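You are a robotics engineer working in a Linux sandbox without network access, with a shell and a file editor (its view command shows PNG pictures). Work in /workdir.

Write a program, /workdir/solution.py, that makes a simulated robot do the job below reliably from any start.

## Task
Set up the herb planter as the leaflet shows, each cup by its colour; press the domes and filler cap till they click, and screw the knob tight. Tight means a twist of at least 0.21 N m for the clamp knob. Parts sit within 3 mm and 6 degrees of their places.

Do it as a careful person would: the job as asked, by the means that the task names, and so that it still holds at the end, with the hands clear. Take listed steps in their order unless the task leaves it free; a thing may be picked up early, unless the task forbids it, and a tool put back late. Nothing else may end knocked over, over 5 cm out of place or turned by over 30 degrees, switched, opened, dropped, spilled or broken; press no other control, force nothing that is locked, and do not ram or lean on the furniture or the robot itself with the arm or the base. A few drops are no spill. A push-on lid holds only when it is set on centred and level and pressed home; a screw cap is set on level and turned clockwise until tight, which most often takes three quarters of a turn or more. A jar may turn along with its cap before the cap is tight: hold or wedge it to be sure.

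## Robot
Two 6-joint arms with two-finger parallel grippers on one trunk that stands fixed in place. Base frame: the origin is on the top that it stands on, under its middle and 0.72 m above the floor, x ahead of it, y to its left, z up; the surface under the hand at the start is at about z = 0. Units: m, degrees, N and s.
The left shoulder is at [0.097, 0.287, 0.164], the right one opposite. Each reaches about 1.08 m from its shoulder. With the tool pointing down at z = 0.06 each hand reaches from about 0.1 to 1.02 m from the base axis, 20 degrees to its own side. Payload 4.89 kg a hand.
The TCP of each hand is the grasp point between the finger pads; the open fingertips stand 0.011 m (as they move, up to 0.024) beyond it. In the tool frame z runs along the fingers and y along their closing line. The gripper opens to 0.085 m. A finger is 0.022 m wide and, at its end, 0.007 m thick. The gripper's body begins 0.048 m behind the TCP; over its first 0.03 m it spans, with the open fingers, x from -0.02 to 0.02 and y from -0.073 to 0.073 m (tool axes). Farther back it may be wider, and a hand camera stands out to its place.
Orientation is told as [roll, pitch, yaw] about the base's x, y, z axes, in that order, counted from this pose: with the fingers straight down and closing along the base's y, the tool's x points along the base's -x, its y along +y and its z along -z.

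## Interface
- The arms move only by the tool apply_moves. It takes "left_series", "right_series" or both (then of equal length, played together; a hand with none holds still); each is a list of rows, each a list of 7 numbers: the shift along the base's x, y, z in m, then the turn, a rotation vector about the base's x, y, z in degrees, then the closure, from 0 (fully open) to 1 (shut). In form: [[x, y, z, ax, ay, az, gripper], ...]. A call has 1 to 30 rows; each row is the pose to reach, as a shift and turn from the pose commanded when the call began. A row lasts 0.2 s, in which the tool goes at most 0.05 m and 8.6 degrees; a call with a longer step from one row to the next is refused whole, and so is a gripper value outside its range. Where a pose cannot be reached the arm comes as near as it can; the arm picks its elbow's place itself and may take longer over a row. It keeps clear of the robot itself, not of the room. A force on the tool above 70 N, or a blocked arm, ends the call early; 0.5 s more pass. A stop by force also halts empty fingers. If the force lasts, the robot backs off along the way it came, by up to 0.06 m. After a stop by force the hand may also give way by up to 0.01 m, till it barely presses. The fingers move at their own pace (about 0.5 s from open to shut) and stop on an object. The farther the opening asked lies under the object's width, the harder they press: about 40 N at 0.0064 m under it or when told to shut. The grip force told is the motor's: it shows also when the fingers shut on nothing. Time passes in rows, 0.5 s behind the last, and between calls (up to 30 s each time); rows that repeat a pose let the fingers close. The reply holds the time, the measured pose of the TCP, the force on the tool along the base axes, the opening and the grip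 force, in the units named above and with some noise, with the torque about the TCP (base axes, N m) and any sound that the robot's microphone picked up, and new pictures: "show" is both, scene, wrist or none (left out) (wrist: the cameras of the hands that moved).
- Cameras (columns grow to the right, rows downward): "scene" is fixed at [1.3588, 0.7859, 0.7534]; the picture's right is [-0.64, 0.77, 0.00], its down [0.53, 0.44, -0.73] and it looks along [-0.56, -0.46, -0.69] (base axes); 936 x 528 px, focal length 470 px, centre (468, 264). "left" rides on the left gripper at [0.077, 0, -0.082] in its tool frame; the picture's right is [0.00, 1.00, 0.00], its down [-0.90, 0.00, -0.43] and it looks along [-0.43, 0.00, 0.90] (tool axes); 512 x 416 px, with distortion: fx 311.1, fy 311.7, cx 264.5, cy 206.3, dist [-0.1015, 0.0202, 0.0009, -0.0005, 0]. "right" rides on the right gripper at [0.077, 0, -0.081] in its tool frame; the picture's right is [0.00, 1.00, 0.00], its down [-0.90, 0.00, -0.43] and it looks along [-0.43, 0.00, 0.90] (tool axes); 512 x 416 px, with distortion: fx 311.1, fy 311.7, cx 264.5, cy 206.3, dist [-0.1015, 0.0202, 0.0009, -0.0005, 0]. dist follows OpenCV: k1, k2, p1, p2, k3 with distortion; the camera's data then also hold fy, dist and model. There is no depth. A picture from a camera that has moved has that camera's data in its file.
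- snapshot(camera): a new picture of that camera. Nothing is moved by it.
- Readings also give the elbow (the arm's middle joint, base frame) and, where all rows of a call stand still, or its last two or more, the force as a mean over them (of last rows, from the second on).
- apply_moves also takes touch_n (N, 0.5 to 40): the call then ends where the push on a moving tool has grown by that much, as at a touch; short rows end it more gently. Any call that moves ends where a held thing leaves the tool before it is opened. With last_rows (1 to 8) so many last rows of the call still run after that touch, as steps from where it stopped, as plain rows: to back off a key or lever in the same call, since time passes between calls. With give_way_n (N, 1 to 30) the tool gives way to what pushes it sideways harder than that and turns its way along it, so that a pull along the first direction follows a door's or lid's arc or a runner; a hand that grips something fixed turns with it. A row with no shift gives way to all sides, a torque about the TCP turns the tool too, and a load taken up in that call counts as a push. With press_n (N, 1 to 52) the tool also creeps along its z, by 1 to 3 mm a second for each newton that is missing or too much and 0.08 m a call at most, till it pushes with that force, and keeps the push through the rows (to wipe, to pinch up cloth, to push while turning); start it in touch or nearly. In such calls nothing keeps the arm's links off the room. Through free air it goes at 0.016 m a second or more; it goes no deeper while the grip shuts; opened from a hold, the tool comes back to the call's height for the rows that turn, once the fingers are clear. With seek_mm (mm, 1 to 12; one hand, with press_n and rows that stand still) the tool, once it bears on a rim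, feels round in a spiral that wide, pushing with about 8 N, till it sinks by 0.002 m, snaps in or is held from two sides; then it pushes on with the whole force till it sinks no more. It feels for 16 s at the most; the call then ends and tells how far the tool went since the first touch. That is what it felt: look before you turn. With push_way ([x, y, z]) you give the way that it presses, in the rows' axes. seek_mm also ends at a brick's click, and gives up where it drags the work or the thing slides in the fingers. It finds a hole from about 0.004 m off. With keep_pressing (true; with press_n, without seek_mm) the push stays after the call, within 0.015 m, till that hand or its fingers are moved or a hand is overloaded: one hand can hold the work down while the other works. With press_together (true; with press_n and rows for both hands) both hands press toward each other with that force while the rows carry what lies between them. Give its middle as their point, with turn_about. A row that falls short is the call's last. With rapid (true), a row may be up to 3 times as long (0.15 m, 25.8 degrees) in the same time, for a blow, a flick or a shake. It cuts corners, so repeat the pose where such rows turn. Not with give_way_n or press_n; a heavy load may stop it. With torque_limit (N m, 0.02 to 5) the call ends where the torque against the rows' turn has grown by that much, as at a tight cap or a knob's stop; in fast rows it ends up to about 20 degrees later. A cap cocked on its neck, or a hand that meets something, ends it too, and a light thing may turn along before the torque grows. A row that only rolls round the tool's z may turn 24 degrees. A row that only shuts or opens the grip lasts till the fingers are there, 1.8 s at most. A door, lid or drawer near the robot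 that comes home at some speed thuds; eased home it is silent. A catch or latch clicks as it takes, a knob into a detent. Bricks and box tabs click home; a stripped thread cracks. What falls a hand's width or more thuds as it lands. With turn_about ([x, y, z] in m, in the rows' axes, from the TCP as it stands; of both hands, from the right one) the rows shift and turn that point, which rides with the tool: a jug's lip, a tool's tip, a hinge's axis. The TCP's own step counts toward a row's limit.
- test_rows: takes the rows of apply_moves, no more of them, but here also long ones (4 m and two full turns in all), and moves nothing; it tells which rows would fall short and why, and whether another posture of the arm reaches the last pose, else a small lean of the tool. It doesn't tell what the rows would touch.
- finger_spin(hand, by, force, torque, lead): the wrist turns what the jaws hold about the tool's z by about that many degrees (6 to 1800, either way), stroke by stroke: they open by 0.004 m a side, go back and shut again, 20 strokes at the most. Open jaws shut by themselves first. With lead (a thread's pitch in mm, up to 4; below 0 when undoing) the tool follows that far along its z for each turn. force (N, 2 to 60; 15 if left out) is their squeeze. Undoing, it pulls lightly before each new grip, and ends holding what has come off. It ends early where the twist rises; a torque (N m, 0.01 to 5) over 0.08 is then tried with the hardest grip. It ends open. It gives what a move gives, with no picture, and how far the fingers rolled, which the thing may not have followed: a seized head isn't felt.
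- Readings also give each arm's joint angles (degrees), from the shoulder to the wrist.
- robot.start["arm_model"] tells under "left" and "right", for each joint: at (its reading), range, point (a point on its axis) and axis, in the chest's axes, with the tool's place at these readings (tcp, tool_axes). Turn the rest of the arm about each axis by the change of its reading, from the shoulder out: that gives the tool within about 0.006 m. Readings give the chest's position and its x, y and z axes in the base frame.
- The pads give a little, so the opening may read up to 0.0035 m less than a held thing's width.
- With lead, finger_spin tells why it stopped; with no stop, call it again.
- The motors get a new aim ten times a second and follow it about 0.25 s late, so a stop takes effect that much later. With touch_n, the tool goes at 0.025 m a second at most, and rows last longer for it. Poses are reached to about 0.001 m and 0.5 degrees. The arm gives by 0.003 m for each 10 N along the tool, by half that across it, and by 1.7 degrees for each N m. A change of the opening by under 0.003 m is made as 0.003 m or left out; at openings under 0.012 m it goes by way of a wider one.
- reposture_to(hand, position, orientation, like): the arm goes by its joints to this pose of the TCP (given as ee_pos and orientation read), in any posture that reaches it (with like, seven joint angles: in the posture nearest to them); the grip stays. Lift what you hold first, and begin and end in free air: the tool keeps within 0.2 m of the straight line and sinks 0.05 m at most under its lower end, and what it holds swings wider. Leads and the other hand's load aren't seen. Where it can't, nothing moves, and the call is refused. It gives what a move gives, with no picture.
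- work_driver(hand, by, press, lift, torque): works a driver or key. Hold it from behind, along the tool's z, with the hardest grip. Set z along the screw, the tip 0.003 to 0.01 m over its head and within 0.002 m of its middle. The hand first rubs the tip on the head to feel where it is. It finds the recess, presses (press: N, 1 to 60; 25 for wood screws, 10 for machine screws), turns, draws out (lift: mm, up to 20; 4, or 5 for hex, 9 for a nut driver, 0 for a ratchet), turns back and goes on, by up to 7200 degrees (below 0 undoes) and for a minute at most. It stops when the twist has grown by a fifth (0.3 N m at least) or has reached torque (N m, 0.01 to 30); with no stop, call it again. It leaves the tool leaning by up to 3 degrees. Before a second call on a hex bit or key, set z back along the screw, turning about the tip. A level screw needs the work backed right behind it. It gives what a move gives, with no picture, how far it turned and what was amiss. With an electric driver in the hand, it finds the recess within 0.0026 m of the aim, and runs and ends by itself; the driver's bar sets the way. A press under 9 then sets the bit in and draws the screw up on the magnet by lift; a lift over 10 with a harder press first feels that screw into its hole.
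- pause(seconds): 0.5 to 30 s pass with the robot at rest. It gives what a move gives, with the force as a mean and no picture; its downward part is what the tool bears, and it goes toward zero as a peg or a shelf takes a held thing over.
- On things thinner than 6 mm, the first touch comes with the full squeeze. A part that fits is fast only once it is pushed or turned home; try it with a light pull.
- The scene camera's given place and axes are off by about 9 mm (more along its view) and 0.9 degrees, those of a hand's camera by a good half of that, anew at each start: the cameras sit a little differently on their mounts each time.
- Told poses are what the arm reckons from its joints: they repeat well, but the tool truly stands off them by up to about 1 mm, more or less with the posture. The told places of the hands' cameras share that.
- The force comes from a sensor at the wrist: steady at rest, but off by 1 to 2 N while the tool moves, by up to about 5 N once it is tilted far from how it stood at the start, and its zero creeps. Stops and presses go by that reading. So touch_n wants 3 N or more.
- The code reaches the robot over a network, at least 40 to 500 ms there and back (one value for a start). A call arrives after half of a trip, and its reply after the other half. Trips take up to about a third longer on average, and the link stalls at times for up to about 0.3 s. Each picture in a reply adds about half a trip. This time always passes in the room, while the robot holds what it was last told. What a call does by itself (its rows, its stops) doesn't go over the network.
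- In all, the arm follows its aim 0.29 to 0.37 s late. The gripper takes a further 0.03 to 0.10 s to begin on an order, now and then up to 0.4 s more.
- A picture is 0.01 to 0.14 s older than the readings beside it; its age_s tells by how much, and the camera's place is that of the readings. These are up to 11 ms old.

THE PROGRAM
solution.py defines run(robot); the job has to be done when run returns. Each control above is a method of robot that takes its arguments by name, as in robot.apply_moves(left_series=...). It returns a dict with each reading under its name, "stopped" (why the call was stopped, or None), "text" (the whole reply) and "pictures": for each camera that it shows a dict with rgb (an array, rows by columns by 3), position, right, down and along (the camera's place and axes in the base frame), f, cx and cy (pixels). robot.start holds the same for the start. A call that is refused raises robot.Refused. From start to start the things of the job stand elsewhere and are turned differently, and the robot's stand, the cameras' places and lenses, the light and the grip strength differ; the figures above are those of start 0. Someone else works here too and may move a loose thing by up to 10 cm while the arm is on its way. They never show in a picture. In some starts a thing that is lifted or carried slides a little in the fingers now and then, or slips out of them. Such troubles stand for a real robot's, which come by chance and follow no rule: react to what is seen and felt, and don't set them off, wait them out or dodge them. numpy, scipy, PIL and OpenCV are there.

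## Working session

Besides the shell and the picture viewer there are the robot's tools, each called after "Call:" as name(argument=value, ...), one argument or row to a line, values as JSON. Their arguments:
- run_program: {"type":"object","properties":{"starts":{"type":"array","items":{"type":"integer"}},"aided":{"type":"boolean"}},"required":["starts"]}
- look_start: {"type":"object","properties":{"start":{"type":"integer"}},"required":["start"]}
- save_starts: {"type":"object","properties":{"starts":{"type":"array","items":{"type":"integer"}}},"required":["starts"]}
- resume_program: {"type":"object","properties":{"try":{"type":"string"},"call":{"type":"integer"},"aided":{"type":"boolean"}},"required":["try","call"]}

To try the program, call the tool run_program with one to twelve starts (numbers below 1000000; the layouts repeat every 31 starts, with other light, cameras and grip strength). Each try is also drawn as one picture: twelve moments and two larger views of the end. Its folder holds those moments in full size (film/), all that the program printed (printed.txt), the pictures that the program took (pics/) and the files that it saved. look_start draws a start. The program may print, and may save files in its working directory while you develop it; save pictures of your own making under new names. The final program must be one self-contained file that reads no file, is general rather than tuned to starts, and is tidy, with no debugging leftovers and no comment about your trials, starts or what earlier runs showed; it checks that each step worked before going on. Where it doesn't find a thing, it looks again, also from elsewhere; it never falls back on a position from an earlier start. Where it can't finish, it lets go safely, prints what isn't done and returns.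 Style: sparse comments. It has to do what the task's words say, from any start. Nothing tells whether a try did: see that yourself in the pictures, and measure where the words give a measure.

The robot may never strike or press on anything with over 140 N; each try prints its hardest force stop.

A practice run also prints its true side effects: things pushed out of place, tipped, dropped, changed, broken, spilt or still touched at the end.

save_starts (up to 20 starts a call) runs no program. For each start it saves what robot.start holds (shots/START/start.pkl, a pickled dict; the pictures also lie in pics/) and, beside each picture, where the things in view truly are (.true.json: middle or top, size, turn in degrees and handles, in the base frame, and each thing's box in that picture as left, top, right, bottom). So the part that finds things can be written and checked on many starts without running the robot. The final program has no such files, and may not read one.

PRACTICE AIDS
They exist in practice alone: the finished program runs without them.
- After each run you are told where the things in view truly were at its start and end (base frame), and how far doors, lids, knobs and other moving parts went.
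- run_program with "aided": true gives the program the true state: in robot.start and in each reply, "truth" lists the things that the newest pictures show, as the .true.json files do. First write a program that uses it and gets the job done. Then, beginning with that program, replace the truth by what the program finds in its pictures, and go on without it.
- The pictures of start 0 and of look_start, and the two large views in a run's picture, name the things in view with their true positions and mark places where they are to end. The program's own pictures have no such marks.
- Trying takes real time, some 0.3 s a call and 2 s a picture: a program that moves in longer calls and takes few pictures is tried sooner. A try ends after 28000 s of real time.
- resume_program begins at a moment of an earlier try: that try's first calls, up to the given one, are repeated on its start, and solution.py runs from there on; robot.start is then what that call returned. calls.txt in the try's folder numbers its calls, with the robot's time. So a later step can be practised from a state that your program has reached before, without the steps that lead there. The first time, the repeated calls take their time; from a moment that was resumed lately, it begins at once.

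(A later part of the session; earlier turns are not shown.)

```bash
cd /workdir && cat src/i_job.py
```

```text
# ---------------------------------------------------------------- the job

CUP_LEVEL = DECK_THICK - 40.3
SEATS = [Seat("pump", "tank", at(*PUMP_SEAT), 11, peek=(0, 0, 80)),
         Seat("deck", "tank", at(0, 0, DECK_SEAT), 6, peek=(0, 0, 120)),
         *[Seat(colour, "deck", at(*hole, CUP_LEVEL), 40.3, 16, 4) for colour, hole in CUP_HOLES.items()],
         *[Seat("pellet", colour, at(0, 0, 6.5), 50, 46, 12) for colour in CUP_HOLES],
         *[Seat("dome", colour, at(0, 0, 49.5), 20, 8, clicks=True) for colour in CUP_HOLES],
         Seat("stick", "deck", at(*STICK_HOLE, DECK_THICK - 49.7), 49.7, 53, 8),
         Seat("cap", "deck", at(*FILLER_HOLE, DECK_THICK - 9.6), 9.6, 8, clicks=True),
         Seat("post", "tank", at(*SOCKET), 56), Seat("lamp", "post", at(0, 0, 170), 30, peek=(0, -45, 20)),
         Seat("knob", "post", at(0, 0, 188), 12, drop=12)]
# Bearing and radius from the shoulder, the hand's spin and its outward lean.
SURVEY = [(10, 0.58, 0, 0), (33, 0.72, 0, 0), (12, 0.76, 55, 0), (28, 0.82, 150, -25), (8, 0.86, 155, -25),
          (4, 0.70, 160, 15), (-14, 0.76, 105, 0), (-18, 0.58, 150, 20), (-45, 0.62, 120, 0), (-72, 0.45, 60, -10),
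          (-52, 0.38, -20, -15), (-26, 0.50, 0, -15), (-12, 0.58, -70, -10), (-2, 0.78, -10, 0)]
PECKS = np.vstack([0 * X, circle(1.6, 0, n=6)[[0, 3, 1, 4, 2, 5]]])
TOUCH = 5


class Mishap(Exception):
    """A step went wrong in a way that another try may mend."""


class NoWay(Mishap):
    """The arm finds no free way to do a step."""


class Job:
    def __init__(self, robot):
        self.robot, self.hand = robot, Hand(robot, "left")
        self.world = World(self.hand.arm.base)
        self.planner = Planner(self.world, self.hand.arm)
        self.mount = self.grey = self.leaflet_place = None
        self.held = self.grip = None

    # ------------------------------------------------------------ moving

    @property
    def span(self):
        return self.grip.width if self.held else self.hand.aperture

    def move(self, poses, touch=None, **options):
        """Plays poses; tells whether a touch ended them, and raises if anything else did."""
        stopped = self.hand.follow(poses, **options, **({"touch_n": touch} if touch else {}))
        if stopped: note("stopped", stopped[:110] if "as much as was asked" not in stopped else "touch")  # dev
        if self.held and ("left the tool" in (stopped or "") or not self.hand.holds(self.grip.width)):
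            thing, self.held = self.held[0], None
            thing.pose = self.hand.pose @ Pose(-thing.shape.middle)
            thing.score = 0
            raise Mishap(f"the {thing.name} slipped out")
        if stopped and "blocked" in stopped:
            self.planner.blocked.append(self.hand.joints)
        if stopped and not (touch and "as much as was asked" in stopped):
            raise Mishap("the hand was stopped")
        return bool(stopped)

    def line(self, goal, step=0.02, rest=0, **options):
        return self.move(between(self.hand.pose, goal, step) + [goal] * rest, **options)

    def settle(self, goal, point=(0, 0, 0), within=0.4 * MM):
        """Corrects the pose till a point that rides with the tool is where it should be."""
        for _ in range(4):
            self.line(goal, rest=1)
            here = self.hand.pose
            if spread(here(point), goal(point)) < within and np.linalg.norm(turn_of(here.R @ goal.R.T)) < 0.5:
                break

    def travel(self, goal):
        start = self.hand.pose

        def path(a, b):
            return self.planner.path(a, b, self.span, self.held, self.hand.joints)

        poses = path(start, goal)
        for bearing, radius in ((0, 0.7), (-15, 0.65), (-35, 0.55), (10, 0.7)):
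            if poses is None:
                spin = wrap(start.toward(goal, 0.5).yaw - 180 - bearing).clip(-150, 150)
                via = self.planner.aloft(bearing, radius, spin)
                legs = path(start, via), path(via, goal)
                poses = legs[0] + legs[1] if all(legs) else None
                note("via", bearing, poses is not None)  # dev
        if poses is None:
            raise NoWay()
        self.move(poses + [goal])

    # ------------------------------------------------------------ looking

    def picture(self):
        view = View(self.robot.snapshot(camera="left")["pictures"]["left"], self.mount, self.grey)
        view.cover(fingers(self.hand.width).silhouette(view, self.hand.pose), 4)
        if self.held:
            self.check_hold(view)
            view.cover(self.held[0].shape.silhouette(view, self.held[0].pose), 3)
        return view

    def look(self):
        view = self.picture()
        self.world.hide_leaflet(view)
        return view

    def go_to_see(self, point, distance, views=(), near=None, eyes=()):
        eyes = [view.pose.p for view in views] + list(eyes)
        near = self.hand.joints if near is None else near
        for share in (1, 1.2, 0.85, 1.45):
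            pose = self.planner.viewpoint(point, share * distance, self.span, near, eyes, self.held)
            if pose:
                return self.travel(pose)
        raise NoWay()

    def look_round(self, point, distance, count):
        views = []
        for _ in range(count):
            self.go_to_see(point, distance, views)
            views.append(self.look())
        return views

    def survey(self):
        """Clears the right arm away, looks over the whole table, calibrates the camera and finds everything."""
        hand, right, world = self.hand, Hand(self.robot, "right"), self.world
        self.line(Pose([*hand.pose.p[:2], 0.36], hand.pose.R), 0.04)
        raised = right.pose.shifted(0.05 * Z)
        right.follow(between(right.pose, raised) + between(raised, Pose(right.arm.base + [0.29, 0.02, 0.24], DOWN)))
        shots = []
        for goal in (self.planner.aloft(*place) for place in SURVEY):
            ends = hand.joints, hand.arm.inverse(goal.p, goal.R)[0]
            p, R, _, _ = hand.arm.forward(np.linspace(*ends, int(len(between(hand.pose, goal)) * 1.15) + 2))
            self.move([Pose(*pose) for pose in zip(p[1:], R[1:])] + [goal])
            shots.append((self.robot.snapshot(camera="left")["pictures"]["left"], hand.pose))

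        def seen():
            views = [View(picture, self.mount, self.grey) for picture, _ in shots]
            for view, (_, pose) in zip(views, shots):
                view.cover(fingers(FULL_OPENING).silhouette(view, pose), 4 if self.mount else 30)
            return views

        self.mount = calibrate(seen())
        self.grey = table_grey(seen())
        views = seen()
        world.map_table(views)
        world.complete(views, ["tank", "tray"])
        correction = Pose(world.height_error(views) * CAMERA.R[2])
        self.mount = self.mount @ correction
        for view in views:
            view.pose = view.pose @ correction
        world.things = [world.refine(thing.kind, thing.pose, views, [thing]) for thing in world.things]
        world.complete(views, KINDS)
        note("mount", self.mount.p / MM, [(t.name, round(float(t.score), 2)) for t in world.things if t.score < 0.5], len(world.things))  # dev

    def look_for(self, name, around=None):
        """Searches for a missing thing: first about a place, then over the whole table."""
        world, kind, views = self.world, KINDS[name], []
        if around is not None:
            point = with_height(around[:2], world.ground(around[:2]))
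            views = self.look_round(point, 0.4, 3)
            found = name == "post" and world.post_in_holder(views) or world.search(kind, views, point, 0.3)
            note("look_for", name, [(t.middle, t.score) for t in found])  # dev
            if found and found[0].score > 0.42:
                world.things += found
                return
        for goal in (self.planner.aloft(*place) for place in SURVEY):
            if self.planner.room(goal.p, goal.R, self.hand.aperture) > 0.01:
                self.travel(goal)
                views.append(self.look())
        self.check_large(views, with_height(world.centre, 0), 1)
        for thing in [t for t in world.things if t.kind.grips and not t.home]:
            if not world.track(thing, views):
                world.things.remove(thing)
        world.complete(views, KINDS)

    def check_large(self, views, point, radius):
        """Follows the planter and the post, should they have been moved."""
        for thing in [self.world.anchor()] + [t for t in self.world.all("post") if not t.home]:
            if thing and thing.shape.distance(thing.pose.local(point)) < radius and self.world.well_seen(thing, views):
                self.world.track(thing, views)

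    def check_around(self, point):
        """Finds anew whatever lies about a place."""
        views = self.look_round(point, 0.36, 3)
        self.check_large(views, point, 0.25)
        for thing in self.world.things:
            loose = thing.kind.grips and not thing.home and not (self.held and thing is self.held[0])
            if loose and spread(thing.middle, point) < 0.18 and self.world.well_seen(thing, views):
                self.world.track(thing, views)

    # ------------------------------------------------------------ picking up

    def choose(self, seat):
        """The loose part of this kind that is nearest to the arm."""
        loose = [thing for thing in self.world.all(seat.part) if not thing.home]
        for thing in loose:
            if thing.score == 0:
                self.world.things.remove(thing)
                self.look_for(thing.name, thing.middle)
                return self.choose(seat)
        if not loose:
            self.look_for(seat.part)
            loose = [thing for thing in self.world.all(seat.part) if not thing.home]
        if not loose or not self.world.one(seat.host):
            raise Mishap(f"the {seat.part} or the {seat.host} isn't to be seen")
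        return min(loose, key=lambda thing: spread(thing.middle, self.world.base) + thing.failures)

    def sight(self, thing, views):
        """Takes another picture of a thing and fits it anew; returns the pictures that still hold."""
        before, views = thing.middle, views[-2:] + [self.look()]
        if not self.world.track(thing, views):
            thing.score = 0
            raise Mishap(f"the {thing.name} is gone")
        note("sight", thing.name, (thing.middle - before) / MM, f"tilt {thing.pose.tilt:.0f} score {thing.score:.2f}")  # dev
        return views if np.linalg.norm(thing.middle - before) < 0.012 else views[-1:]

    def pick(self, thing, seat):
        hand, planner = self.hand, self.planner
        grip = planner.grip(thing, seat, hand.joints)
        hover = grip and grip.tool @ Pose(-HOVER * Z)
        hand.aim_at(FULL_OPENING)
        hint = {"near": hand.arm.inverse(hover.p, hover.R)[0], "eyes": [hover(CAMERA.p)]} if grip else {}
        self.go_to_see(thing.middle, 0.3, **hint)
        views = self.sight(thing, [])
        self.check_large(views, thing.middle, 0.2)
        for _ in range(4):
            if not planner.can_do(thing, seat):
                raise NoWay()
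            grip = planner.grip(thing, seat, hand.joints)
            hover = grip.tool @ Pose(-HOVER * Z)
            if len(views) > 1 and np.linalg.norm(hover.p - hand.pose.p) < 0.03 and len(between(hand.pose, hover)) < 5:
                break
            hand.aim_at(max(grip.opening, 0.06))
            self.travel(hover)
            views = self.sight(thing, views)
        else:
            raise Mishap(f"the {thing.name} can't be made out")
        hand.aim_at(grip.opening)
        self.settle(hover, within=0.8 * MM)
        if self.line(grip.tool, 0.01, touch=TOUCH):
            if np.linalg.norm(hand.pose.p - grip.tool.p) > 0.004:
                self.line(hover, 0.012)
                thing.missed.append(grip.tool.R)
                self.check_around(thing.middle)
                raise Mishap(f"something is in the way of the {thing.name}")
        if np.linalg.norm(hand.pose.p - grip.tool.p) > 0.0012:
            self.line(grip.tool, rest=1, touch=TOUCH)
        hand.open_to(grip.width - 0.004 if thing.shape.clear else 0)
        note("grip", thing.name, f"tilt {angle_between(grip.tool.axis, -Z):.0f} direct {grip.direct} w {hand.width / MM:.1f}/{grip.width / MM:.1f}", (hand.pose.p - grip.tool.p) / MM, hand.read("force"), hand.read("gripper_force"))  # dev
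        if not (hand.holds(grip.width) and -0.006 < hand.width - grip.width < 0.004):
            thing.missed.append(grip.tool.R)
            raise Mishap(f"the {thing.name} isn't gripped well")
        self.grip, self.held = grip, (thing, grip.tool.inv @ thing.kind.plain(thing.pose))
        slid = hand.pose.local(grip.tool.p) * [1, 0, 1]
        self.held = thing, Pose(slid) @ self.held[1]
        self.line(hand.pose.shifted(LIFT * Z), 0.012)

    def check_hold(self, view):
        """Measures how the held thing sits in the fingers, where it may have slid or swung."""
        (thing, hold), tool = self.held, self.hand.pose
        pivot, kind, shape = tool(self.grip.tool.local(self.grip.point)), thing.kind, thing.shape

        def fitted(swing, slide, slack=(4, 1, 4, 1, 9, 0.5), reaches=(20, 14, 9, 6, 4, 3, 2)):
            start = Pose(pivot + slide * tool.axis, turn(swing * tool.R[:, 1])) @ Pose(-pivot) @ tool @ hold
            pose, score = fit([view], shape, start, slack, reaches, kind.edge_tint, axes=tool.R, pivot=pivot)
            if not swing and not slide: note("hold", thing.name, ((tool.inv @ pose).p - hold.p) / MM, turn_of((tool.inv @ pose).R @ hold.R.T), f"{score:.2f}")  # dev
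            return Thing(kind, pose, score)

        best, other = fitted(0, 0, (0.8, 0.5, 0.8, 0.4, 1.5, 0.5), (6, 4, 3, 2, 2)), fitted(0, 0)
        best = other if other.score > best.score + 0.07 else best
        if best.score < 0.4:
            other = max((fitted(swing, slide) for swing in (0, 20, -20, 45, -45, 70, -70, 100, -100)
                         for slide in (0, 0.01, -0.01)), key=lambda f: f.score)
            note("hold search", thing.name, ((tool.inv @ other.pose).p - hold.p) / MM, turn_of((tool.inv @ other.pose).R @ hold.R.T), f"{other.score:.2f}")  # dev
            best = other if other.score > max(best.score + 0.17, 0.45) else best
        thing.pose, self.held = best.pose, (thing, tool.inv @ best.pose)

    # ------------------------------------------------------------ putting down

    def release(self):
        thing, hold = self.held
        thing.pose, self.held = self.hand.pose @ hold, None
        self.hand.open_to(self.grip.width + 0.009)
        here = self.hand.pose
        ways = [0.06 * unit(Z - share * here.axis) for share in (9, 1, 0)]
        rooms = [self.planner.room(here.p + way, here.R, self.hand.aperture)[0] for way in ways]
        self.line(here.shifted(ways[int(np.argmax(np.minimum(rooms, 0.002)))]), 0.012)

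    def set_aside(self, seat):
        """Sets the held thing down where it can be taken better."""
        thing, hold = self.held
        tool = self.planner.resting_place(thing, hold, self.grip.width, self.hand.pose, self.hand.joints, seat)
        if tool is None:
            raise NoWay()
        self.travel(tool.shifted(0.04 * Z))
        self.picture()
        if angle_between(self.held[1].axis, hold.axis) > 12:
            raise Mishap(f"the {thing.name} has swung in the fingers")
        goal, here = tool @ hold, self.hand.pose
        R = align(thing.pose.axis, goal.axis) @ here.R
        tool = Pose(goal.p - R @ self.held[1].p, R)
        self.line(tool.shifted(0.03 * Z))
        self.line(tool.shifted(-0.005 * Z), 0.003, touch=TOUCH - 1)
        note("aside", thing.name, goal.p / MM, f"tilt {goal.tilt:.0f} tool {angle_between(tool.axis, -Z):.0f}", (self.hand.pose.p - tool.p) / MM)  # dev
        self.release()

    def aimed(self, seat):
        """The tool pose nearest to the present one that has the held part on its seat."""
        (thing, hold), goal = self.held, self.planner.goal(seat)
        now = self.hand.pose @ hold
        if thing.kind.period:
            R = max((goal.R @ spin for spin in thing.kind.spins), key=lambda R: np.trace(R.T @ now.R))
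        else:
            R = align(now.axis, goal.axis) @ now.R
        return Pose(goal.p, R) @ hold.inv

    def height_left(self, seat):
        return (self.hand.pose @ self.held[1]).p[2] - self.planner.goal(seat).p[2]

    def aim(self, seat):
        """Fits the held part and what takes it in one picture; tells whether that is where it was."""
        thing, hold = self.held
        found = self.world.fix_host(self.world.one(seat.host), [self.picture()])
        if angle_between(self.held[1].axis, hold.axis) > 8 or np.linalg.norm(self.held[1].p - hold.p) > 0.008:
            self.grip.direct = angle_between(self.held[1].axis, -Z) < seat.pitch + 10
            raise Mishap(f"the {thing.name} has slid in the fingers")
        return found

    def insert(self, seat):
        thing, hold = self.held
        tool = self.planner.placing(thing, hold, self.grip.width, seat, self.hand.joints, -0.002)
        if tool is None:
            return self.set_aside(seat)
        self.travel(tool.shifted(seat.depth * Z + self.planner.goal(seat).R @ seat.peek))
        if not self.aim(seat):
            self.back_off()
            self.world.track(self.world.anchor(), self.look_round(self.world.anchor().middle, 0.42, 2))
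            raise Mishap("the planter isn't where it was")
        self.line(self.aimed(seat).shifted((seat.depth + 0.022) * Z))
        self.line(self.aimed(seat).shifted((seat.depth + 0.007) * Z), 0.005, rest=1, touch=TOUCH)
        self.aim(seat)
        self.hand.sounds.clear()
        self.lower(seat)
        if thing.name == "knob":
            self.screw(seat)
        self.release()
        self.confirm(thing, seat)

    def lower(self, seat):
        """Lowers the held part into its seat; where it meets the rim, it is lifted and tried a little to the side."""
        hand, tool, height = self.hand, self.aimed(seat), seat.depth + 0.003
        for offset in PECKS:
            self.settle(tool.shifted(offset + height * Z), self.held[1].p)
            top = hand.pose
            depths = np.r_[np.arange(1, 25) * MM, np.arange(0.027, 0.08, 0.003)]
            self.move([top.shifted(-depth * Z) for depth in depths[depths < height + 0.003]], touch=3.5)
            left = self.height_left(seat)
            note("down", seat.part, f"left {left / MM:.1f}", ((hand.pose @ self.held[1]).p - self.planner.goal(seat).p)[:2] / MM, hand.read("force"), hand.read("moment"), hand.read("gripper_force"))  # dev
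            if left < seat.drop + 0.003:
                return
            height = left + 0.004
            self.line(hand.pose.shifted(0.004 * Z))
        raise Mishap(f"the {seat.part} doesn't go in")

    def press_home(self, thing, seat):
        """Presses on top of a part with the shut fingers till it clicks; tells whether they met it."""
        hand, top = self.hand, thing.shape.corners[:, 2].max()
        tool = self.planner.placing(thing, Pose((top + fingertip(0)) * Z, DOWN).inv, 0, seat, hand.joints, -0.002)
        if tool is None:
            raise NoWay()
        hand.open_to(0)
        self.travel(tool.shifted(0.025 * Z))
        self.settle(tool.shifted(0.012 * Z), within=0.8 * MM)
        met = self.line(hand.pose.shifted(-0.017 * Z), 0.002, touch=4)
        note("top", f"left {(hand.pose.p - tool.p) / MM}", hand.read("force"))  # dev
        for force in (30, 42, 52):
            if met and not hand.clicked:
                self.move([hand.pose] * 8, press_n=force)
                note("press", force, f"left {(hand.pose.p - tool.p) / MM}", hand.said, hand.read("force"))  # dev
        self.line(hand.pose.shifted(0.04 * Z), 0.01)
        hand.aim_at(FULL_OPENING)
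        return met

    def screw(self, seat):
        for _ in range(8):
            self.hand.call("finger_spin", hand="left", by=360, force=20, torque=0.3, lead=1.0)
            note("spin", f"left {self.height_left(seat) / MM:.1f}", self.hand.reading["stopped"], "|", self.hand.said, self.hand.width, self.hand.read("moment") * 100, self.hand.read("force"), {k: v for k, v in self.hand.reading.items() if not k.startswith(("left", "right", "chest", "text", "pictures"))})  # dev
            self.robot.snapshot(camera="left")  # dev
            if self.hand.reading["stopped"]:
                break

    def shows_seated(self, thing, seat, views):
        """Whether the pictures show a part on its seat; it is then taken to be there."""
        goal, before = self.planner.goal(seat), thing.pose
        thing.pose = Pose(goal.p, max((goal.R @ spin for spin in thing.kind.spins),
                                      key=lambda R: np.trace(R.T @ before.R)))
        pose, score = self.world.refit(thing, views, [1.5, 1.5, 1.5, 2, 2, 2 * bool(thing.kind.period)])
        distance, angle = apart(thing.kind, pose, thing.pose)
        note("confirm", thing.name, (pose(thing.shape.middle) - thing.middle) / MM, f"tilt {pose.tilt:.1f} yaw {wrap(pose.yaw - thing.pose.yaw):.1f} {score:.2f}")  # dev
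        if score > 0.3 and distance < 0.003 and angle < 6:
            return True
        thing.pose = before
        return False

    def confirm(self, thing, seat):
        """Checks that a part has stayed on its seat, and presses it home if it has to click."""
        views = [self.picture()]
        if not self.shows_seated(thing, seat, views) and not self.hand.clicked:
            self.hand.aim_at(FULL_OPENING)
            views = self.look_round(thing.middle, 0.26, 2)
            self.world.fix_host(self.world.one(seat.host), views)
            if not self.shows_seated(thing, seat, views):
                thing.score *= self.world.track(thing, views)
                raise Mishap(f"the {thing.name} isn't on its seat")
        if seat.clicks and not self.hand.clicked:
            thing.score *= self.press_home(thing, seat)
            if not self.hand.clicked:
                raise Mishap(f"the {thing.name} doesn't click")
        thing.home = True
        if thing.name == "deck":
            thing.kind = SEATED_DECK

    # ------------------------------------------------------------ the leaflet

    def shift_leaflet(self, leaflet, goal):
        """Pinches the leaflet's top edge and carries it, just off the table, to a pose."""
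        hand = self.hand
        self.see_leaflet(leaflet)
        grip = self.planner.leaflet_grip(leaflet, goal)
        if grip is None:
            raise Mishap("the leaflet is out of reach")
        hand.aim_at(0.035)
        self.travel(leaflet.pose @ grip @ Pose(-LIFT * Z))
        if self.line(leaflet.pose @ grip, 0.01, touch=3):
            raise Mishap("the leaflet isn't where it was seen")
        hand.open_to(0)
        note("leaflet grip", hand.width, hand.read("force"), hand.read("moment"))  # dev
        if hand.width > 0.001:
            motion = goal @ leaflet.pose.inv
            start = hand.pose
            end, up = motion @ start, 0.006 * Z
            self.move(between(start, start.shifted(up)) + between(start.shifted(up), end.shifted(up), 0.008))
            note("leaflet carried", hand.width, hand.read("force"), hand.read("moment"))  # dev
            self.line(end, rest=1)
            leaflet.pose = goal
        hand.open_to(0.035)
        self.line(hand.pose @ Pose(-LIFT * Z), 0.012)
        self.see_leaflet(leaflet)

    def see_leaflet(self, leaflet):
        views = []
        self.hand.aim_at(FULL_OPENING)
        for _ in range(2):
            self.go_to_see(leaflet.pose([0, 0.03, 0.14]), 0.38, views)
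            views.append(self.picture())
        before = leaflet.pose  # dev
        found = self.world.track(leaflet, views)
        note("leaflet", found, (leaflet.pose.p - before.p) / MM, leaflet.pose.yaw - before.yaw, leaflet.score)  # dev

    def make_way(self, seat):
        """Moves the leaflet out of the way of the parts that it bars."""
        world, leaflet = self.world, self.world.one("leaflet")
        seats = {s.part: s for s in SEATS[SEATS.index(seat):][::-1] if s.host != "post"}
        jobs = [(t, seats[t.name]) for t in world.things if t.name in seats and not t.home]
        goal = leaflet and self.planner.leaflet_goal(leaflet, jobs)
        if goal:
            self.leaflet_place = self.leaflet_place or leaflet.pose
            self.shift_leaflet(leaflet, goal)
        else:
            self.planner.leaflet_margin = max(self.planner.leaflet_margin - 0.005, -0.011)

    def restore_leaflet(self):
        leaflet = self.world.one("leaflet")
        for _ in range(3):
            if not self.leaflet_place or spread(leaflet.middle, self.leaflet_place(LEAFLET.middle)) < 0.012:
                return
            goals = [self.leaflet_place.toward(leaflet.pose, share) for share in np.arange(0, 1, 0.05)]
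            goal = next((pose for pose in goals if self.planner.leaflet_fits(leaflet, pose)), None)
            if goal:
                self.shift_leaflet(leaflet, goal)

    # ------------------------------------------------------------ the steps

    def back_off(self):
        """Lifts the hand out of whatever it has met."""
        if not self.held and self.hand.read("gripper_force") > 1:
            self.hand.open_to(min(self.hand.width + 0.016, FULL_OPENING))
        here = self.hand.pose
        ways = [0.05 * Z, -0.05 * here.axis] if self.held else [-0.05 * here.axis, 0.05 * Z]
        for way in ways:
            if not np.isnan(self.hand.arm.inverse(here.p + way, here.R)).any():
                return self.line(here.shifted(way), 0.012)

    def do(self, seat):
        """Brings one part home; tells whether that worked."""
        before, failures, thing = sum(thing.home for thing in self.world.things), 0, None
        for _ in range(10):
            try:
                if not self.held:
                    thing = self.choose(seat)
                    self.pick(thing, seat)
                if self.grip.direct and failures < 3:
                    self.insert(seat)
                else:
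                    self.set_aside(seat)
                    failures = 0
            except Mishap as mishap:
                note("MISHAP", type(mishap).__name__, mishap)  # dev
                failures += bool(self.held)
                if thing:
                    thing.failures += 1
                try:
                    self.back_off()
                    if isinstance(mishap, NoWay) and not self.held:
                        self.make_way(seat)
                except Mishap as other:
                    note("MISHAP2", type(other).__name__, other)  # dev
            if sum(thing.home for thing in self.world.things) > before:
                return True
        return False

    def finish(self, seat):
        """Lets go of anything that is still held, puts the leaflet back and lifts the hand clear."""
        for _ in range(3):
            try:
                if self.held:
                    self.set_aside(seat)
                self.restore_leaflet()
                return self.travel(Pose([*self.world.base[:2] + [0.45, -0.1], 0.38], DOWN))
            except Mishap as mishap:
                note("MISHAP3", type(mishap).__name__, mishap)  # dev


def run(robot):
    job = Job(robot)
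    job.survey()
    left = list(SEATS)
    while left and job.do(left[0]):
        left.pop(0)
    job.finish(left and left[0])
    print("Not done: " + ", ".join(seat.part for seat in left) if left else "Done.")
```

```bash
cd /workdir && cat src/a_geo.py src/b_shape.py src/c_parts.py
```

```text
"""Assembles the herb planter: pump, deck, cups, pellets, domes, stick, cap, post, lamp, knob."""
import heapq
import itertools
import re

import cv2
import numpy as np
from scipy import ndimage
from scipy.optimize import linprog
from scipy.spatial import ConvexHull
from scipy.spatial.transform import Rotation

MM = 0.001
X, Y, Z = np.eye(3)
DOWN = np.diag([-1.0, 1.0, -1.0])

# Hue and its half-width, then the ranges of saturation and log brightness, all relative to the table's grey.
TINTS = {"blue": (-133, 20, 0.14, 9, -9, 9), "purple": (-80, 28, 0.11, 9, -9, 9), "yellow": (47, 16, 0.28, 9, -9, 9),
         "orange": (16, 10, 0.32, 9, -9, 9), "red": (0, 8, 0.2, 9, -1.3, 9), "teal": (180, 22, 0.1, 9, -9, 9),
         "lime": (120, 22, 0.17, 9, -1.1, 9), "green": (115, 36, 0.05, 0.21, -9, 9),
         "brown": (19, 10, 0.11, 0.33, -9, -0.25), "wood": (33, 13, 0.11, 0.28, -0.8, 9)}


# ---------------------------------------------------------------- geometry

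def unit(v):
    v = np.asarray(v, float)
    return v / (np.linalg.norm(v) + 1e-12)


def turn(vector):
    return Rotation.from_rotvec(vector, degrees=True).as_matrix()


def turn_of(matrix):
    return Rotation.from_matrix(matrix).as_rotvec(degrees=True)


def about_z(degrees):
    return turn([0, 0, degrees])


def angle_between(a, b):
    return np.degrees(np.arccos(np.clip(unit(a) @ unit(b), -1, 1)))


def align(a, b):
    """The shortest rotation that takes direction a to b."""
    axis = np.cross(a, b)
    if np.linalg.norm(axis) < 1e-9:
        axis = np.cross(a, [0.36, 0.48, 0.8])
    return turn(unit(axis) * angle_between(a, b))


def heading(v):
    return np.degrees(np.arctan2(v[1], v[0]))


def wrap(degrees, period=360):
    return (degrees + period / 2) % period - period / 2


def spread(a, b):
    return np.linalg.norm((np.asarray(a) - b)[..., :2], axis=-1)


class Pose:
    def __init__(self, p=(0, 0, 0), R=np.eye(3)):
        self.p, self.R = np.array(p, float), np.array(R, float)

    def __matmul__(self, other):
        return Pose(self.R @ other.p + self.p, self.R @ other.R)

    def __call__(self, points):
        return np.asarray(points, float) @ self.R.T + self.p

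    def local(self, points):
        return (np.asarray(points, float) - self.p) @ self.R

    def shifted(self, d):
        return Pose(self.p + d, self.R)

    def nudged(self, step):
        return self @ Pose(step[:3], Rotation.from_rotvec(step[3:]).as_matrix())

    def toward(self, other, t):
        return Pose(self.p + t * (other.p - self.p), turn(t * turn_of(other.R @ self.R.T)) @ self.R)

    @property
    def inv(self):
        return Pose(-self.R.T @ self.p, self.R.T)

    @property
    def axis(self):
        return self.R[:, 2]

    @property
    def yaw(self):
        return heading(self.R[:, 0])

    @property
    def tilt(self):
        return angle_between(self.axis, Z)


class View:
    """A picture with its camera; `mount` corrects the camera's told pose, `grey` is the table's colour."""

    def __init__(self, picture, mount=None, grey=None):
        u, _, vt = np.linalg.svd(np.array([picture["right"], picture["down"], picture["along"]], float).T)
        self.told = Pose(picture["position"], u @ vt)
        self.pose, self.grey, self.tints = self.told @ (mount or Pose()), grey, {}
        self.focal = np.array([picture["f"], picture.get("fy", picture["f"])], float)
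        self.centre = np.array([picture["cx"], picture["cy"]], float)
        self.dist = np.array(picture.get("dist", np.zeros(5)), float)
        self.rgb = np.ascontiguousarray(np.asarray(picture["rgb"], np.uint8)[..., :3])
        self.smooth = cv2.GaussianBlur(self.rgb.astype(np.float32), (0, 0), 0.6)
        self.clear = np.pad(np.ones(np.array(self.rgb.shape[:2]) - 4, np.uint8), 2)

    def cover(self, mask, margin):
        self.clear[cv2.dilate(mask.astype(np.uint8), np.ones((2 * margin + 1,) * 2)) > 0] = 0

    def tint(self, name):
        """How well each pixel has the named colour, from 0 to 255."""
        if not self.tints:
            self.tints = tints(self.smooth, self.grey)
        return self.tints[name]

    def excess(self, name, inside, outside):
        """How much more of a colour some pixels have than others, from -1 to 1; glass is cooler or brighter."""
        def more(tint):
            return sample(self.tint(tint), inside) / 255 - sample(self.tint(tint), outside) / 255

        return np.clip(10 * np.maximum(more("cool"), more("light")), -1, 1) if name == "glass" else more(name)

    def shows(self, points):
        return (sample(self.clear, self.project(points)) > 0) & (self.pose.local(points)[..., 2] > 0.03)

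    def pixels(self, local):
        depth = np.maximum(local[..., 2], 1e-3)
        x, y = local[..., 0] / depth, local[..., 1] / depth
        k1, k2, p1, p2, k3 = self.dist
        r = np.minimum(x * x + y * y, 3.0)
        gain = 1 + r * (k1 + r * (k2 + r * k3))
        uv = np.stack([x * gain + 2 * p1 * x * y + p2 * (r + 2 * x * x),
                       y * gain + p1 * (r + 2 * y * y) + 2 * p2 * x * y], -1)
        return np.clip(uv * self.focal + self.centre, -3000, 3000)

    def project(self, points):
        return self.pixels(self.pose.local(points))

    def rays(self, uv):
        uv = np.asarray(uv, float)
        matrix = np.diag([*self.focal, 1.0])
        matrix[:2, 2] = self.centre
        flat = cv2.undistortPointsIter(uv.reshape(-1, 1, 2), matrix, self.dist, None, None, (3, 20, 1e-7))
        flat = flat.reshape(-1, 2)
        return (np.c_[flat, np.ones(len(flat))] @ self.pose.R.T).reshape(uv.shape[:-1] + (3,))


def sample(image, uv):
    flat = np.asarray(uv, np.float32).reshape(-1, 2)
    n = len(flat)
    grid = np.zeros((n // 1024 + 1, 1024, 2), np.float32)
    grid.reshape(-1, 2)[:n] = flat
    out = cv2.remap(image, grid, None, cv2.INTER_LINEAR, borderValue=0)
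    return out.reshape((-1,) + image.shape[2:])[:n].reshape(np.shape(uv)[:-1] + image.shape[2:])


def band(values, low, high, soft):
    return np.clip(np.minimum(values - low, high - values) / soft + 0.5, 0, 1)


def tints(rgb, grey):
    r, g, b = np.moveaxis((rgb + 4) / np.float32(grey), -1, 0)
    total = r + g + b
    x, y = (r - (g + b) / 2) / total, 0.866 * (g - b) / total
    hue, strength, light = np.degrees(np.arctan2(y, x)), np.hypot(x, y), np.log(total / 3)
    maps = {name: band(np.abs(wrap(hue - middle)), -99, half, 0.6 * half) * band(strength, low, high, 0.3 * low + 0.02)
            * band(light, dim, bright, 0.25) for name, (middle, half, low, high, dim, bright) in TINTS.items()}
    maps["table"] = band(strength, -1, 0.035, 0.02) * band(light, -0.55, 0.35, 0.2)
    maps["black"] = band(strength, -1, 0.12, 0.05) * band(light, -9, -0.5, 0.3)
    maps["white"] = band(strength, -1, 0.09, 0.04) * band(light, 0.3, 9, 0.2)
    maps["metal"] = band(strength, -1, 0.14, 0.05) * band(x, 0.02, 1, 0.02) * band(light, -0.3, 9, 0.3)
    maps["glass"] = band(strength, -1, 0.09, 0.04) * band(y, -0.03, 0.032, 0.015) * np.maximum(
        band(x - 0.03 * light, -1, -0.02, 0.02) * band(light, -0.15, 9, 0.2), 0.8 * band(light, 0.25, 9, 0.25))
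    maps["cool"], maps["light"] = np.clip((0.24 - x) / 0.4, 0, 1), np.clip(light / 4 + 0.6, 0, 1)
    maps["brown"] *= band(light + 0.07 * (hue - 21), -9, -0.3, 0.3)
    return {name: np.uint8(255 * m) for name, m in maps.items()}


# ---------------------------------------------------------------- shapes (mm)

def rectangle(x0, x1, y0, y1, z):
    return np.array([[x0, y0, z], [x1, y0, z], [x1, y1, z], [x0, y1, z]], float) * MM


def circle(radius, z, x=0.0, y=0.0, n=36):
    a = np.arange(n) * 2 * np.pi / n
    return np.c_[x + radius * np.cos(a), y + radius * np.sin(a), np.full(n, z)] * MM


def box(x0, x1, y0, y1, z0, z1):
    return [rectangle(x0, x1, y0, y1, z0), rectangle(x0, x1, y0, y1, z1)]


def rounded(x0, x1, y0, y1, z0, z1, r):
    rings = []
    for z, out in ((z0, 0.02), (z0 + 0.3 * r, 0.7), (z0 + r, 1), (z1 - r, 1), (z1 - 0.3 * r, 0.7), (z1, 0.02)):
        a = np.radians(np.add.outer([180, 270, 0, 90], [0, 45, 90]).ravel())
        centres = np.repeat(rectangle(x0 + r, x1 - r, y0 + r, y1 - r, z), 3, 0)
        rings.append(centres + np.c_[np.cos(a), np.sin(a), 0 * a] * r * out * MM)
    return rings


def square(half, z0, z1, x=0.0, y=0.0):
    return box(x - half, x + half, y - half, y + half, z0, z1)


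def lathe(*profile, x=0.0, y=0.0):
    return [circle(radius, z, x, y) for radius, z in profile]


class Shape:
    """Convex solids, each a stack of rings, plus marks: outlines on upward faces, or seen through a clear shape."""

    def __init__(self, solids, marks=(), step=3.0, mouth=None, clear=False):
        self.solids, self.marks, self.mouth, self.clear, self.planes, edges = solids, marks, mouth, clear, [], []
        for rings in solids:
            walls = []
            for low, high in zip(rings, rings[1:]):
                n = np.cross(np.roll(low, -1, 0) - low, high - low)
                walls.append(n / np.linalg.norm(n, axis=1, keepdims=True))
                edges += zip(low, high, walls[-1], np.roll(walls[-1], 1, 0))
            faces = [np.tile(-Z, (len(rings[0]), 1))] + walls + [np.tile(Z, (len(rings[0]), 1))]
            for ring, below, above in zip(rings, faces, faces[1:]):
                edges += zip(ring, np.roll(ring, -1, 0), below, above)
            bevels = [unit(a + b) for _, _, a, b in edges[-12:]] if len(rings[0]) == 4 else []
            normals = np.vstack(walls + bevels + [-Z, Z])
            self.planes.append((normals, (np.vstack(rings) @ normals.T).max(0)))
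        solid_edges = len(edges)
        for ring in marks:
            edges += [(a, b, Z, Z) for a, b in zip(ring, np.roll(ring, -1, 0))]
        start, end, first, second = map(np.array, zip(*edges))
        counts = self.counts(np.linalg.norm(end - start, axis=1) / (step * MM))
        owner = np.repeat(np.arange(len(edges)), counts)
        along = np.concatenate([(np.arange(c) + 0.5) / c for c in counts])
        self.tangents = (end - start)[owner]
        self.points = start[owner] + self.tangents * along[:, None]
        self.tangents /= np.linalg.norm(self.tangents, axis=1, keepdims=True)
        self.first, self.second = first[owner], second[owner]
        self.sharp = (np.sum(self.first * self.second, 1) < 0.5) | (owner >= solid_edges)
        self.outward = (self.first + self.second)[owner < solid_edges]
        self.outward /= np.linalg.norm(self.outward, axis=1, keepdims=True)
        self.corners = np.vstack([np.vstack(rings) for rings in solids])
        self.middle = (self.corners.min(0) + self.corners.max(0)) / 2
        self.centre = np.average([np.vstack(rings).mean(0) for rings in solids], 0,
                                 [ConvexHull(np.vstack(rings)).volume for rings in solids])
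        self.outline = self.points[np.random.default_rng(0).permutation(len(self.points))[:70]]
        self.size = np.ptp(self.corners, axis=0).max()
        self.radius = np.linalg.norm(self.corners - self.middle, axis=1).max()

    @staticmethod
    def counts(lengths):
        return np.maximum(1, np.round(lengths)).astype(int)

    def distance(self, points):
        """How far points lie outside the solids (a lower bound; negative inside)."""
        return np.min([(points @ normals.T - offsets).max(-1) for normals, offsets in self.planes], 0)

    def probes(self, depth, count=110):
        """Points a little inside and a little outside the edges."""
        edge = self.points[:len(self.outward)]
        inside, outside = edge - depth * self.outward, edge + 1.6 * depth * self.outward
        outside = outside[self.distance(outside) > 0.5 * depth]
        return [p[np.random.default_rng(0).permutation(len(p))[:count]] for p in (inside, outside)]

    def crossings(self, points, eye):
        """Whether the line of sight meets the shape before, and behind, each point."""
        d = eye - points
        d /= np.linalg.norm(d, axis=1, keepdims=True)
        before, behind = np.zeros((2, len(points)), bool)
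        for normals, offsets in self.planes:
            rate = d @ normals.T
            rate[np.abs(rate) < 1e-9] = 1e-9
            t = (offsets - 0.25 * MM - points @ normals.T) / rate
            enter, leave = np.where(rate < 0, t, -9).max(1), np.where(rate > 0, t, 9).min(1)
            before |= leave > np.maximum(enter, 0)
            behind |= leave > enter
        return before, behind

    def visible(self, eye):
        """Indices of the edge points seen from eye, and which of them lie on the outline."""
        d = eye - self.points
        a, b = np.sum(d * self.first, 1) > 0, np.sum(d * self.second, 1) > 0
        index = np.flatnonzero((a ^ b) | (a & b & self.sharp))
        hidden, backed = self.crossings(self.points[index], eye)
        if self.mouth is not None:
            limit, points = np.array(self.mouth) * MM, self.points[index]
            through = points + d[index] * ((limit[2] - points[:, 2]) / d[index, 2])[:, None]
            hidden &= ~((np.abs(points) < limit).all(1) & (np.abs(through) < limit)[:, :2].all(1))
        index, outline = index[~hidden], ((a ^ b)[index] & ~backed)[~hidden]
        if self.clear:
            behind = np.arange(len(self.outward), len(self.points))
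            behind = behind[np.sum(d[behind] * np.cross(self.tangents[behind], Z), 1) * d[behind, 2] < 0]
            return np.r_[index, behind], np.r_[outline, behind < 0]
        return index, outline

    def silhouette(self, view, pose, scale=1.0, origin=(0, 0), size=None):
        mask = np.zeros(size or view.clear.shape, np.uint8)
        for rings in self.solids:
            uv = (view.project(pose(np.vstack(rings))) - origin) * scale
            cv2.fillConvexPoly(mask, cv2.convexHull(np.round(uv * 16).astype(np.int32)), 1, shift=4)
        return mask > 0


# ---------------------------------------------------------------- the kit (mm; origin under each part)

PUMP_SEAT = (-28, 18, 5)
SOCKET, POST_HOLDER = (0, 87, 4), (88, -26.5, 8)
DECK_SEAT, DECK_THICK = 72, 4
STICK_HOLE, FILLER_HOLE = (-34, -44), (34, -38)
CUP_HOLES = {"blue": (-88, 32), "orange": (88, 32), "yellow": (88, -32), "purple": (-88, -32)}


def bracket(side):
    outline = [(11.7, 20.1), (26.1, 20.1), (26.1, -20.1), (11.7, -20.1),
               (11.7, -16.4), (22.4, -16.4), (22.4, 16.4), (11.7, 16.4)]
    return np.array([[PUMP_SEAT[0] + side * x, PUMP_SEAT[1] + y, 14.5] for x, y in outline]) * MM


def walls(thick, top):
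    return [box(-130, 130, 70 - thick, 70, 0, top), box(-130, 130, -70, thick - 70, 0, top),
            box(130 - thick, 130, -70, 70, 0, top), box(-130, thick - 130, -70, 70, 0, top)]


TANK = Shape([rounded(-130, 130, -70, 70, 0.3, 82, 4.4), box(-17, 17, 69, 104, 0, 60)],
             [rectangle(-10, 10, 77, 97, 60), bracket(-1), bracket(1)], mouth=(120, 60, 78))
DECK = Shape([box(-125.2, 125.2, -65.2, 65.2, 1.5, 4), box(-6, 6, -20, 30, 4, 28.3)],
             [circle(16.8, 4, *at) for at in CUP_HOLES.values()]
             + [circle(4.2, 4, *STICK_HOLE, n=16), circle(10.5, 4, *FILLER_HOLE, n=24)])
LAMP = Shape([box(-99, 99, -109.5, -63, 0.6, 18), box(-12, 12, -63, -17, 0.6, 17.6), square(17, 0.6, 17.6)],
             [rectangle(-7, 7, -7, 7, 17.6)])
POST = Shape([square(10, 0, 170), square(7, 170, 185), lathe((3.4, 185), (3.4, 200))])
PUMP = Shape([rounded(-22, 22, -16, 16, 0, 34, 3.2), lathe((5.7, 34), (5.7, 58))], [circle(3.8, 58, n=12)], 2)
CUP = Shape([lathe((13, 0), (16.5, 40.3)), lathe((22, 40.3), (22, 49.5)), lathe((17.8, 49.5), (17.8, 56.4))],
            [circle(14.1, 56.4)])
PELLET = Shape([lathe((10.2, 0), (12.8, 61.8))], [circle(3.5, 61.8, n=12)], 2)
DOME = Shape([lathe((21.5, 0), (21.5, 24.5), (19.8, 29.9), (15.6, 33.8), (10.6, 35.3))], [circle(19.4, 0)], clear=True)
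STICK = Shape([lathe((2.6, 0), (4, 4), (4, 49.7)), lathe((8.7, 49.7), (8.7, 65.7), (7.7, 66.7))], step=2)
CAP = Shape([lathe((7.9, 0), (9.6, 9.6)), lathe((13.8, 9.6), (13.8, 23), (12.5, 24.2))], step=2)
KNOB = Shape([lathe((14.4, 0), (14.4, 17.7), (12.1, 20))], step=2)
TRAY = Shape([box(-135, 135, -150, 150, 0, 8), box(-125, 125, -58, -18, 8, 24), square(15, 8, 38, 33, 112)],
             [circle(11.4, 24, x, -38, n=16) for x in (-99, -33, 33, 99)], step=5)
STAND = Shape([box(-135, 135, -150, 150, 0, 8), square(20, 8, 38, *POST_HOLDER[:2])], step=5)
LEAFLET = Shape([[rectangle(-211, 211, 0, 3, 0), rectangle(-211, 211, 140, 143, 267.5)], box(-211, 211, 3, 190, 0, 3)],
                step=7)
TANK_WALLS = Shape(walls(8, 72) + walls(3.8, 81) + [box(-130, 130, -70, 70, 0, 4), box(-17, 17, 69, 104, 0, 60),
                                                    box(-54, -2, -2, 38, 4, 14.4)], step=50)


def at(x, y, z):
    return Pose(np.array([x, y, z]) * MM)


class Kind:
    """A sort of thing.

    rests: the tilts it can lie in, the usual one first; period: its symmetry in degrees (0: round);
    grips: (point, width, bite, closing line or None for any across its axis), in mm;
    floor: the height at which it stands, if it always stands level."""

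    def __init__(self, name, shape, tint, rests=(0,), period=0, count=1, grips=(), doubt=0.03, floor=None):
        self.name, self.shape, self.tint, self.period, self.count = name, shape, tint, period, count
        self.grips, self.doubt, self.body = grips, doubt, TANK_WALLS if shape is TANK else shape
        self.rests = [turn(rest if np.ndim(rest) else [0, rest, 0]) for rest in rests]
        self.spins = [about_z(spin) for spin in range(0, 360, period or 15)]
        self.floor, self.level, self.edge_tint = floor, floor is not None, None if tint == "metal" else tint

    def lying(self, R, x, y, ground):
        """The pose in which the thing, turned by R, rests with its middle over x, y."""
        middle = R @ self.shape.middle
        return Pose([x - middle[0], y - middle[1], ground - (self.shape.corners @ R[2]).min()], R)

    def plain(self, pose):
        """The same pose with a round thing rolled so that its y is level."""
        return pose if self.period else Pose(pose.p, about_z(heading(pose.axis)) @ turn([0, pose.tilt, 0]))

    def nearest_rest(self, pose):
        """The number of the resting attitude that is nearest to a pose, and that attitude."""
        R = self.plain(pose).R
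        ups = [(k, R @ spin @ rest[2]) for k, rest in enumerate(self.rests) for spin in self.spins]
        k, up = max(ups, key=lambda u: u[1][2])
        return k, align(up, Z) @ R


KINDS = {kind.name: kind for kind in [
    Kind("leaflet", LEAFLET, "white", period=360, floor=0), Kind("tank", TANK, "green", period=360, floor=0),
    Kind("tray", TRAY, "wood", period=360, floor=0), Kind("stand", STAND, "wood", period=360, floor=0),
    Kind("deck", DECK, "white", period=360, grips=[((0, 0, 18), 12, 10, X)]),
    Kind("lamp", LAMP, "black", period=360, grips=[((0, -47, 9.5), 24, 6, X)]),
    Kind("post", POST, "metal", (0, 90), 90, grips=[((0, 0, 152), 20, 12, X), ((0, 0, 152), 20, 12, Y)]),
    *[Kind(colour, CUP, colour, (0, 77.5, 180), grips=[((0, 0, 46), 44, 4, None), ((0, 0, 28), 56.4, 6, Z)])
      for colour in CUP_HOLES],
    Kind("stick", STICK, "red", (84, 0, 180), grips=[((0, 0, 58), 17.4, 6, None), ((0, 0, 30), 8, 3, None)], doubt=0),
    Kind("cap", CAP, "teal", (0, 90, 180), grips=[((0, 0, 17.5), 27.6, 6, None), ((0, 0, 12), 24.2, 6, Z)]),
    Kind("knob", KNOB, "lime", (0, 90, 180), grips=[((0, 0, 11), 28.8, 7, None), ((0, 0, 10), 20, 6, Z)], doubt=0.1),
    Kind("pump", PUMP, "black", (0, 90, (90, 0, 0)), 180, grips=[((0, 0, 24), 44, 9, X), ((0, 0, 24), 32, 9, Y)]),
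    Kind("pellet", PELLET, "brown", (0, 87.6, 180), count=4, grips=[((0, 0, 56), 25.2, 5, None)], doubt=0.06),
    Kind("dome", DOME, "glass", (0, 90, 180), count=4, grips=[((0, 0, 15), 42.8, 10, None)], doubt=0.12)]}
SEATED_DECK = Kind("deck", DECK, "white", period=360, floor=(DECK_SEAT + 1.5) * MM)
```

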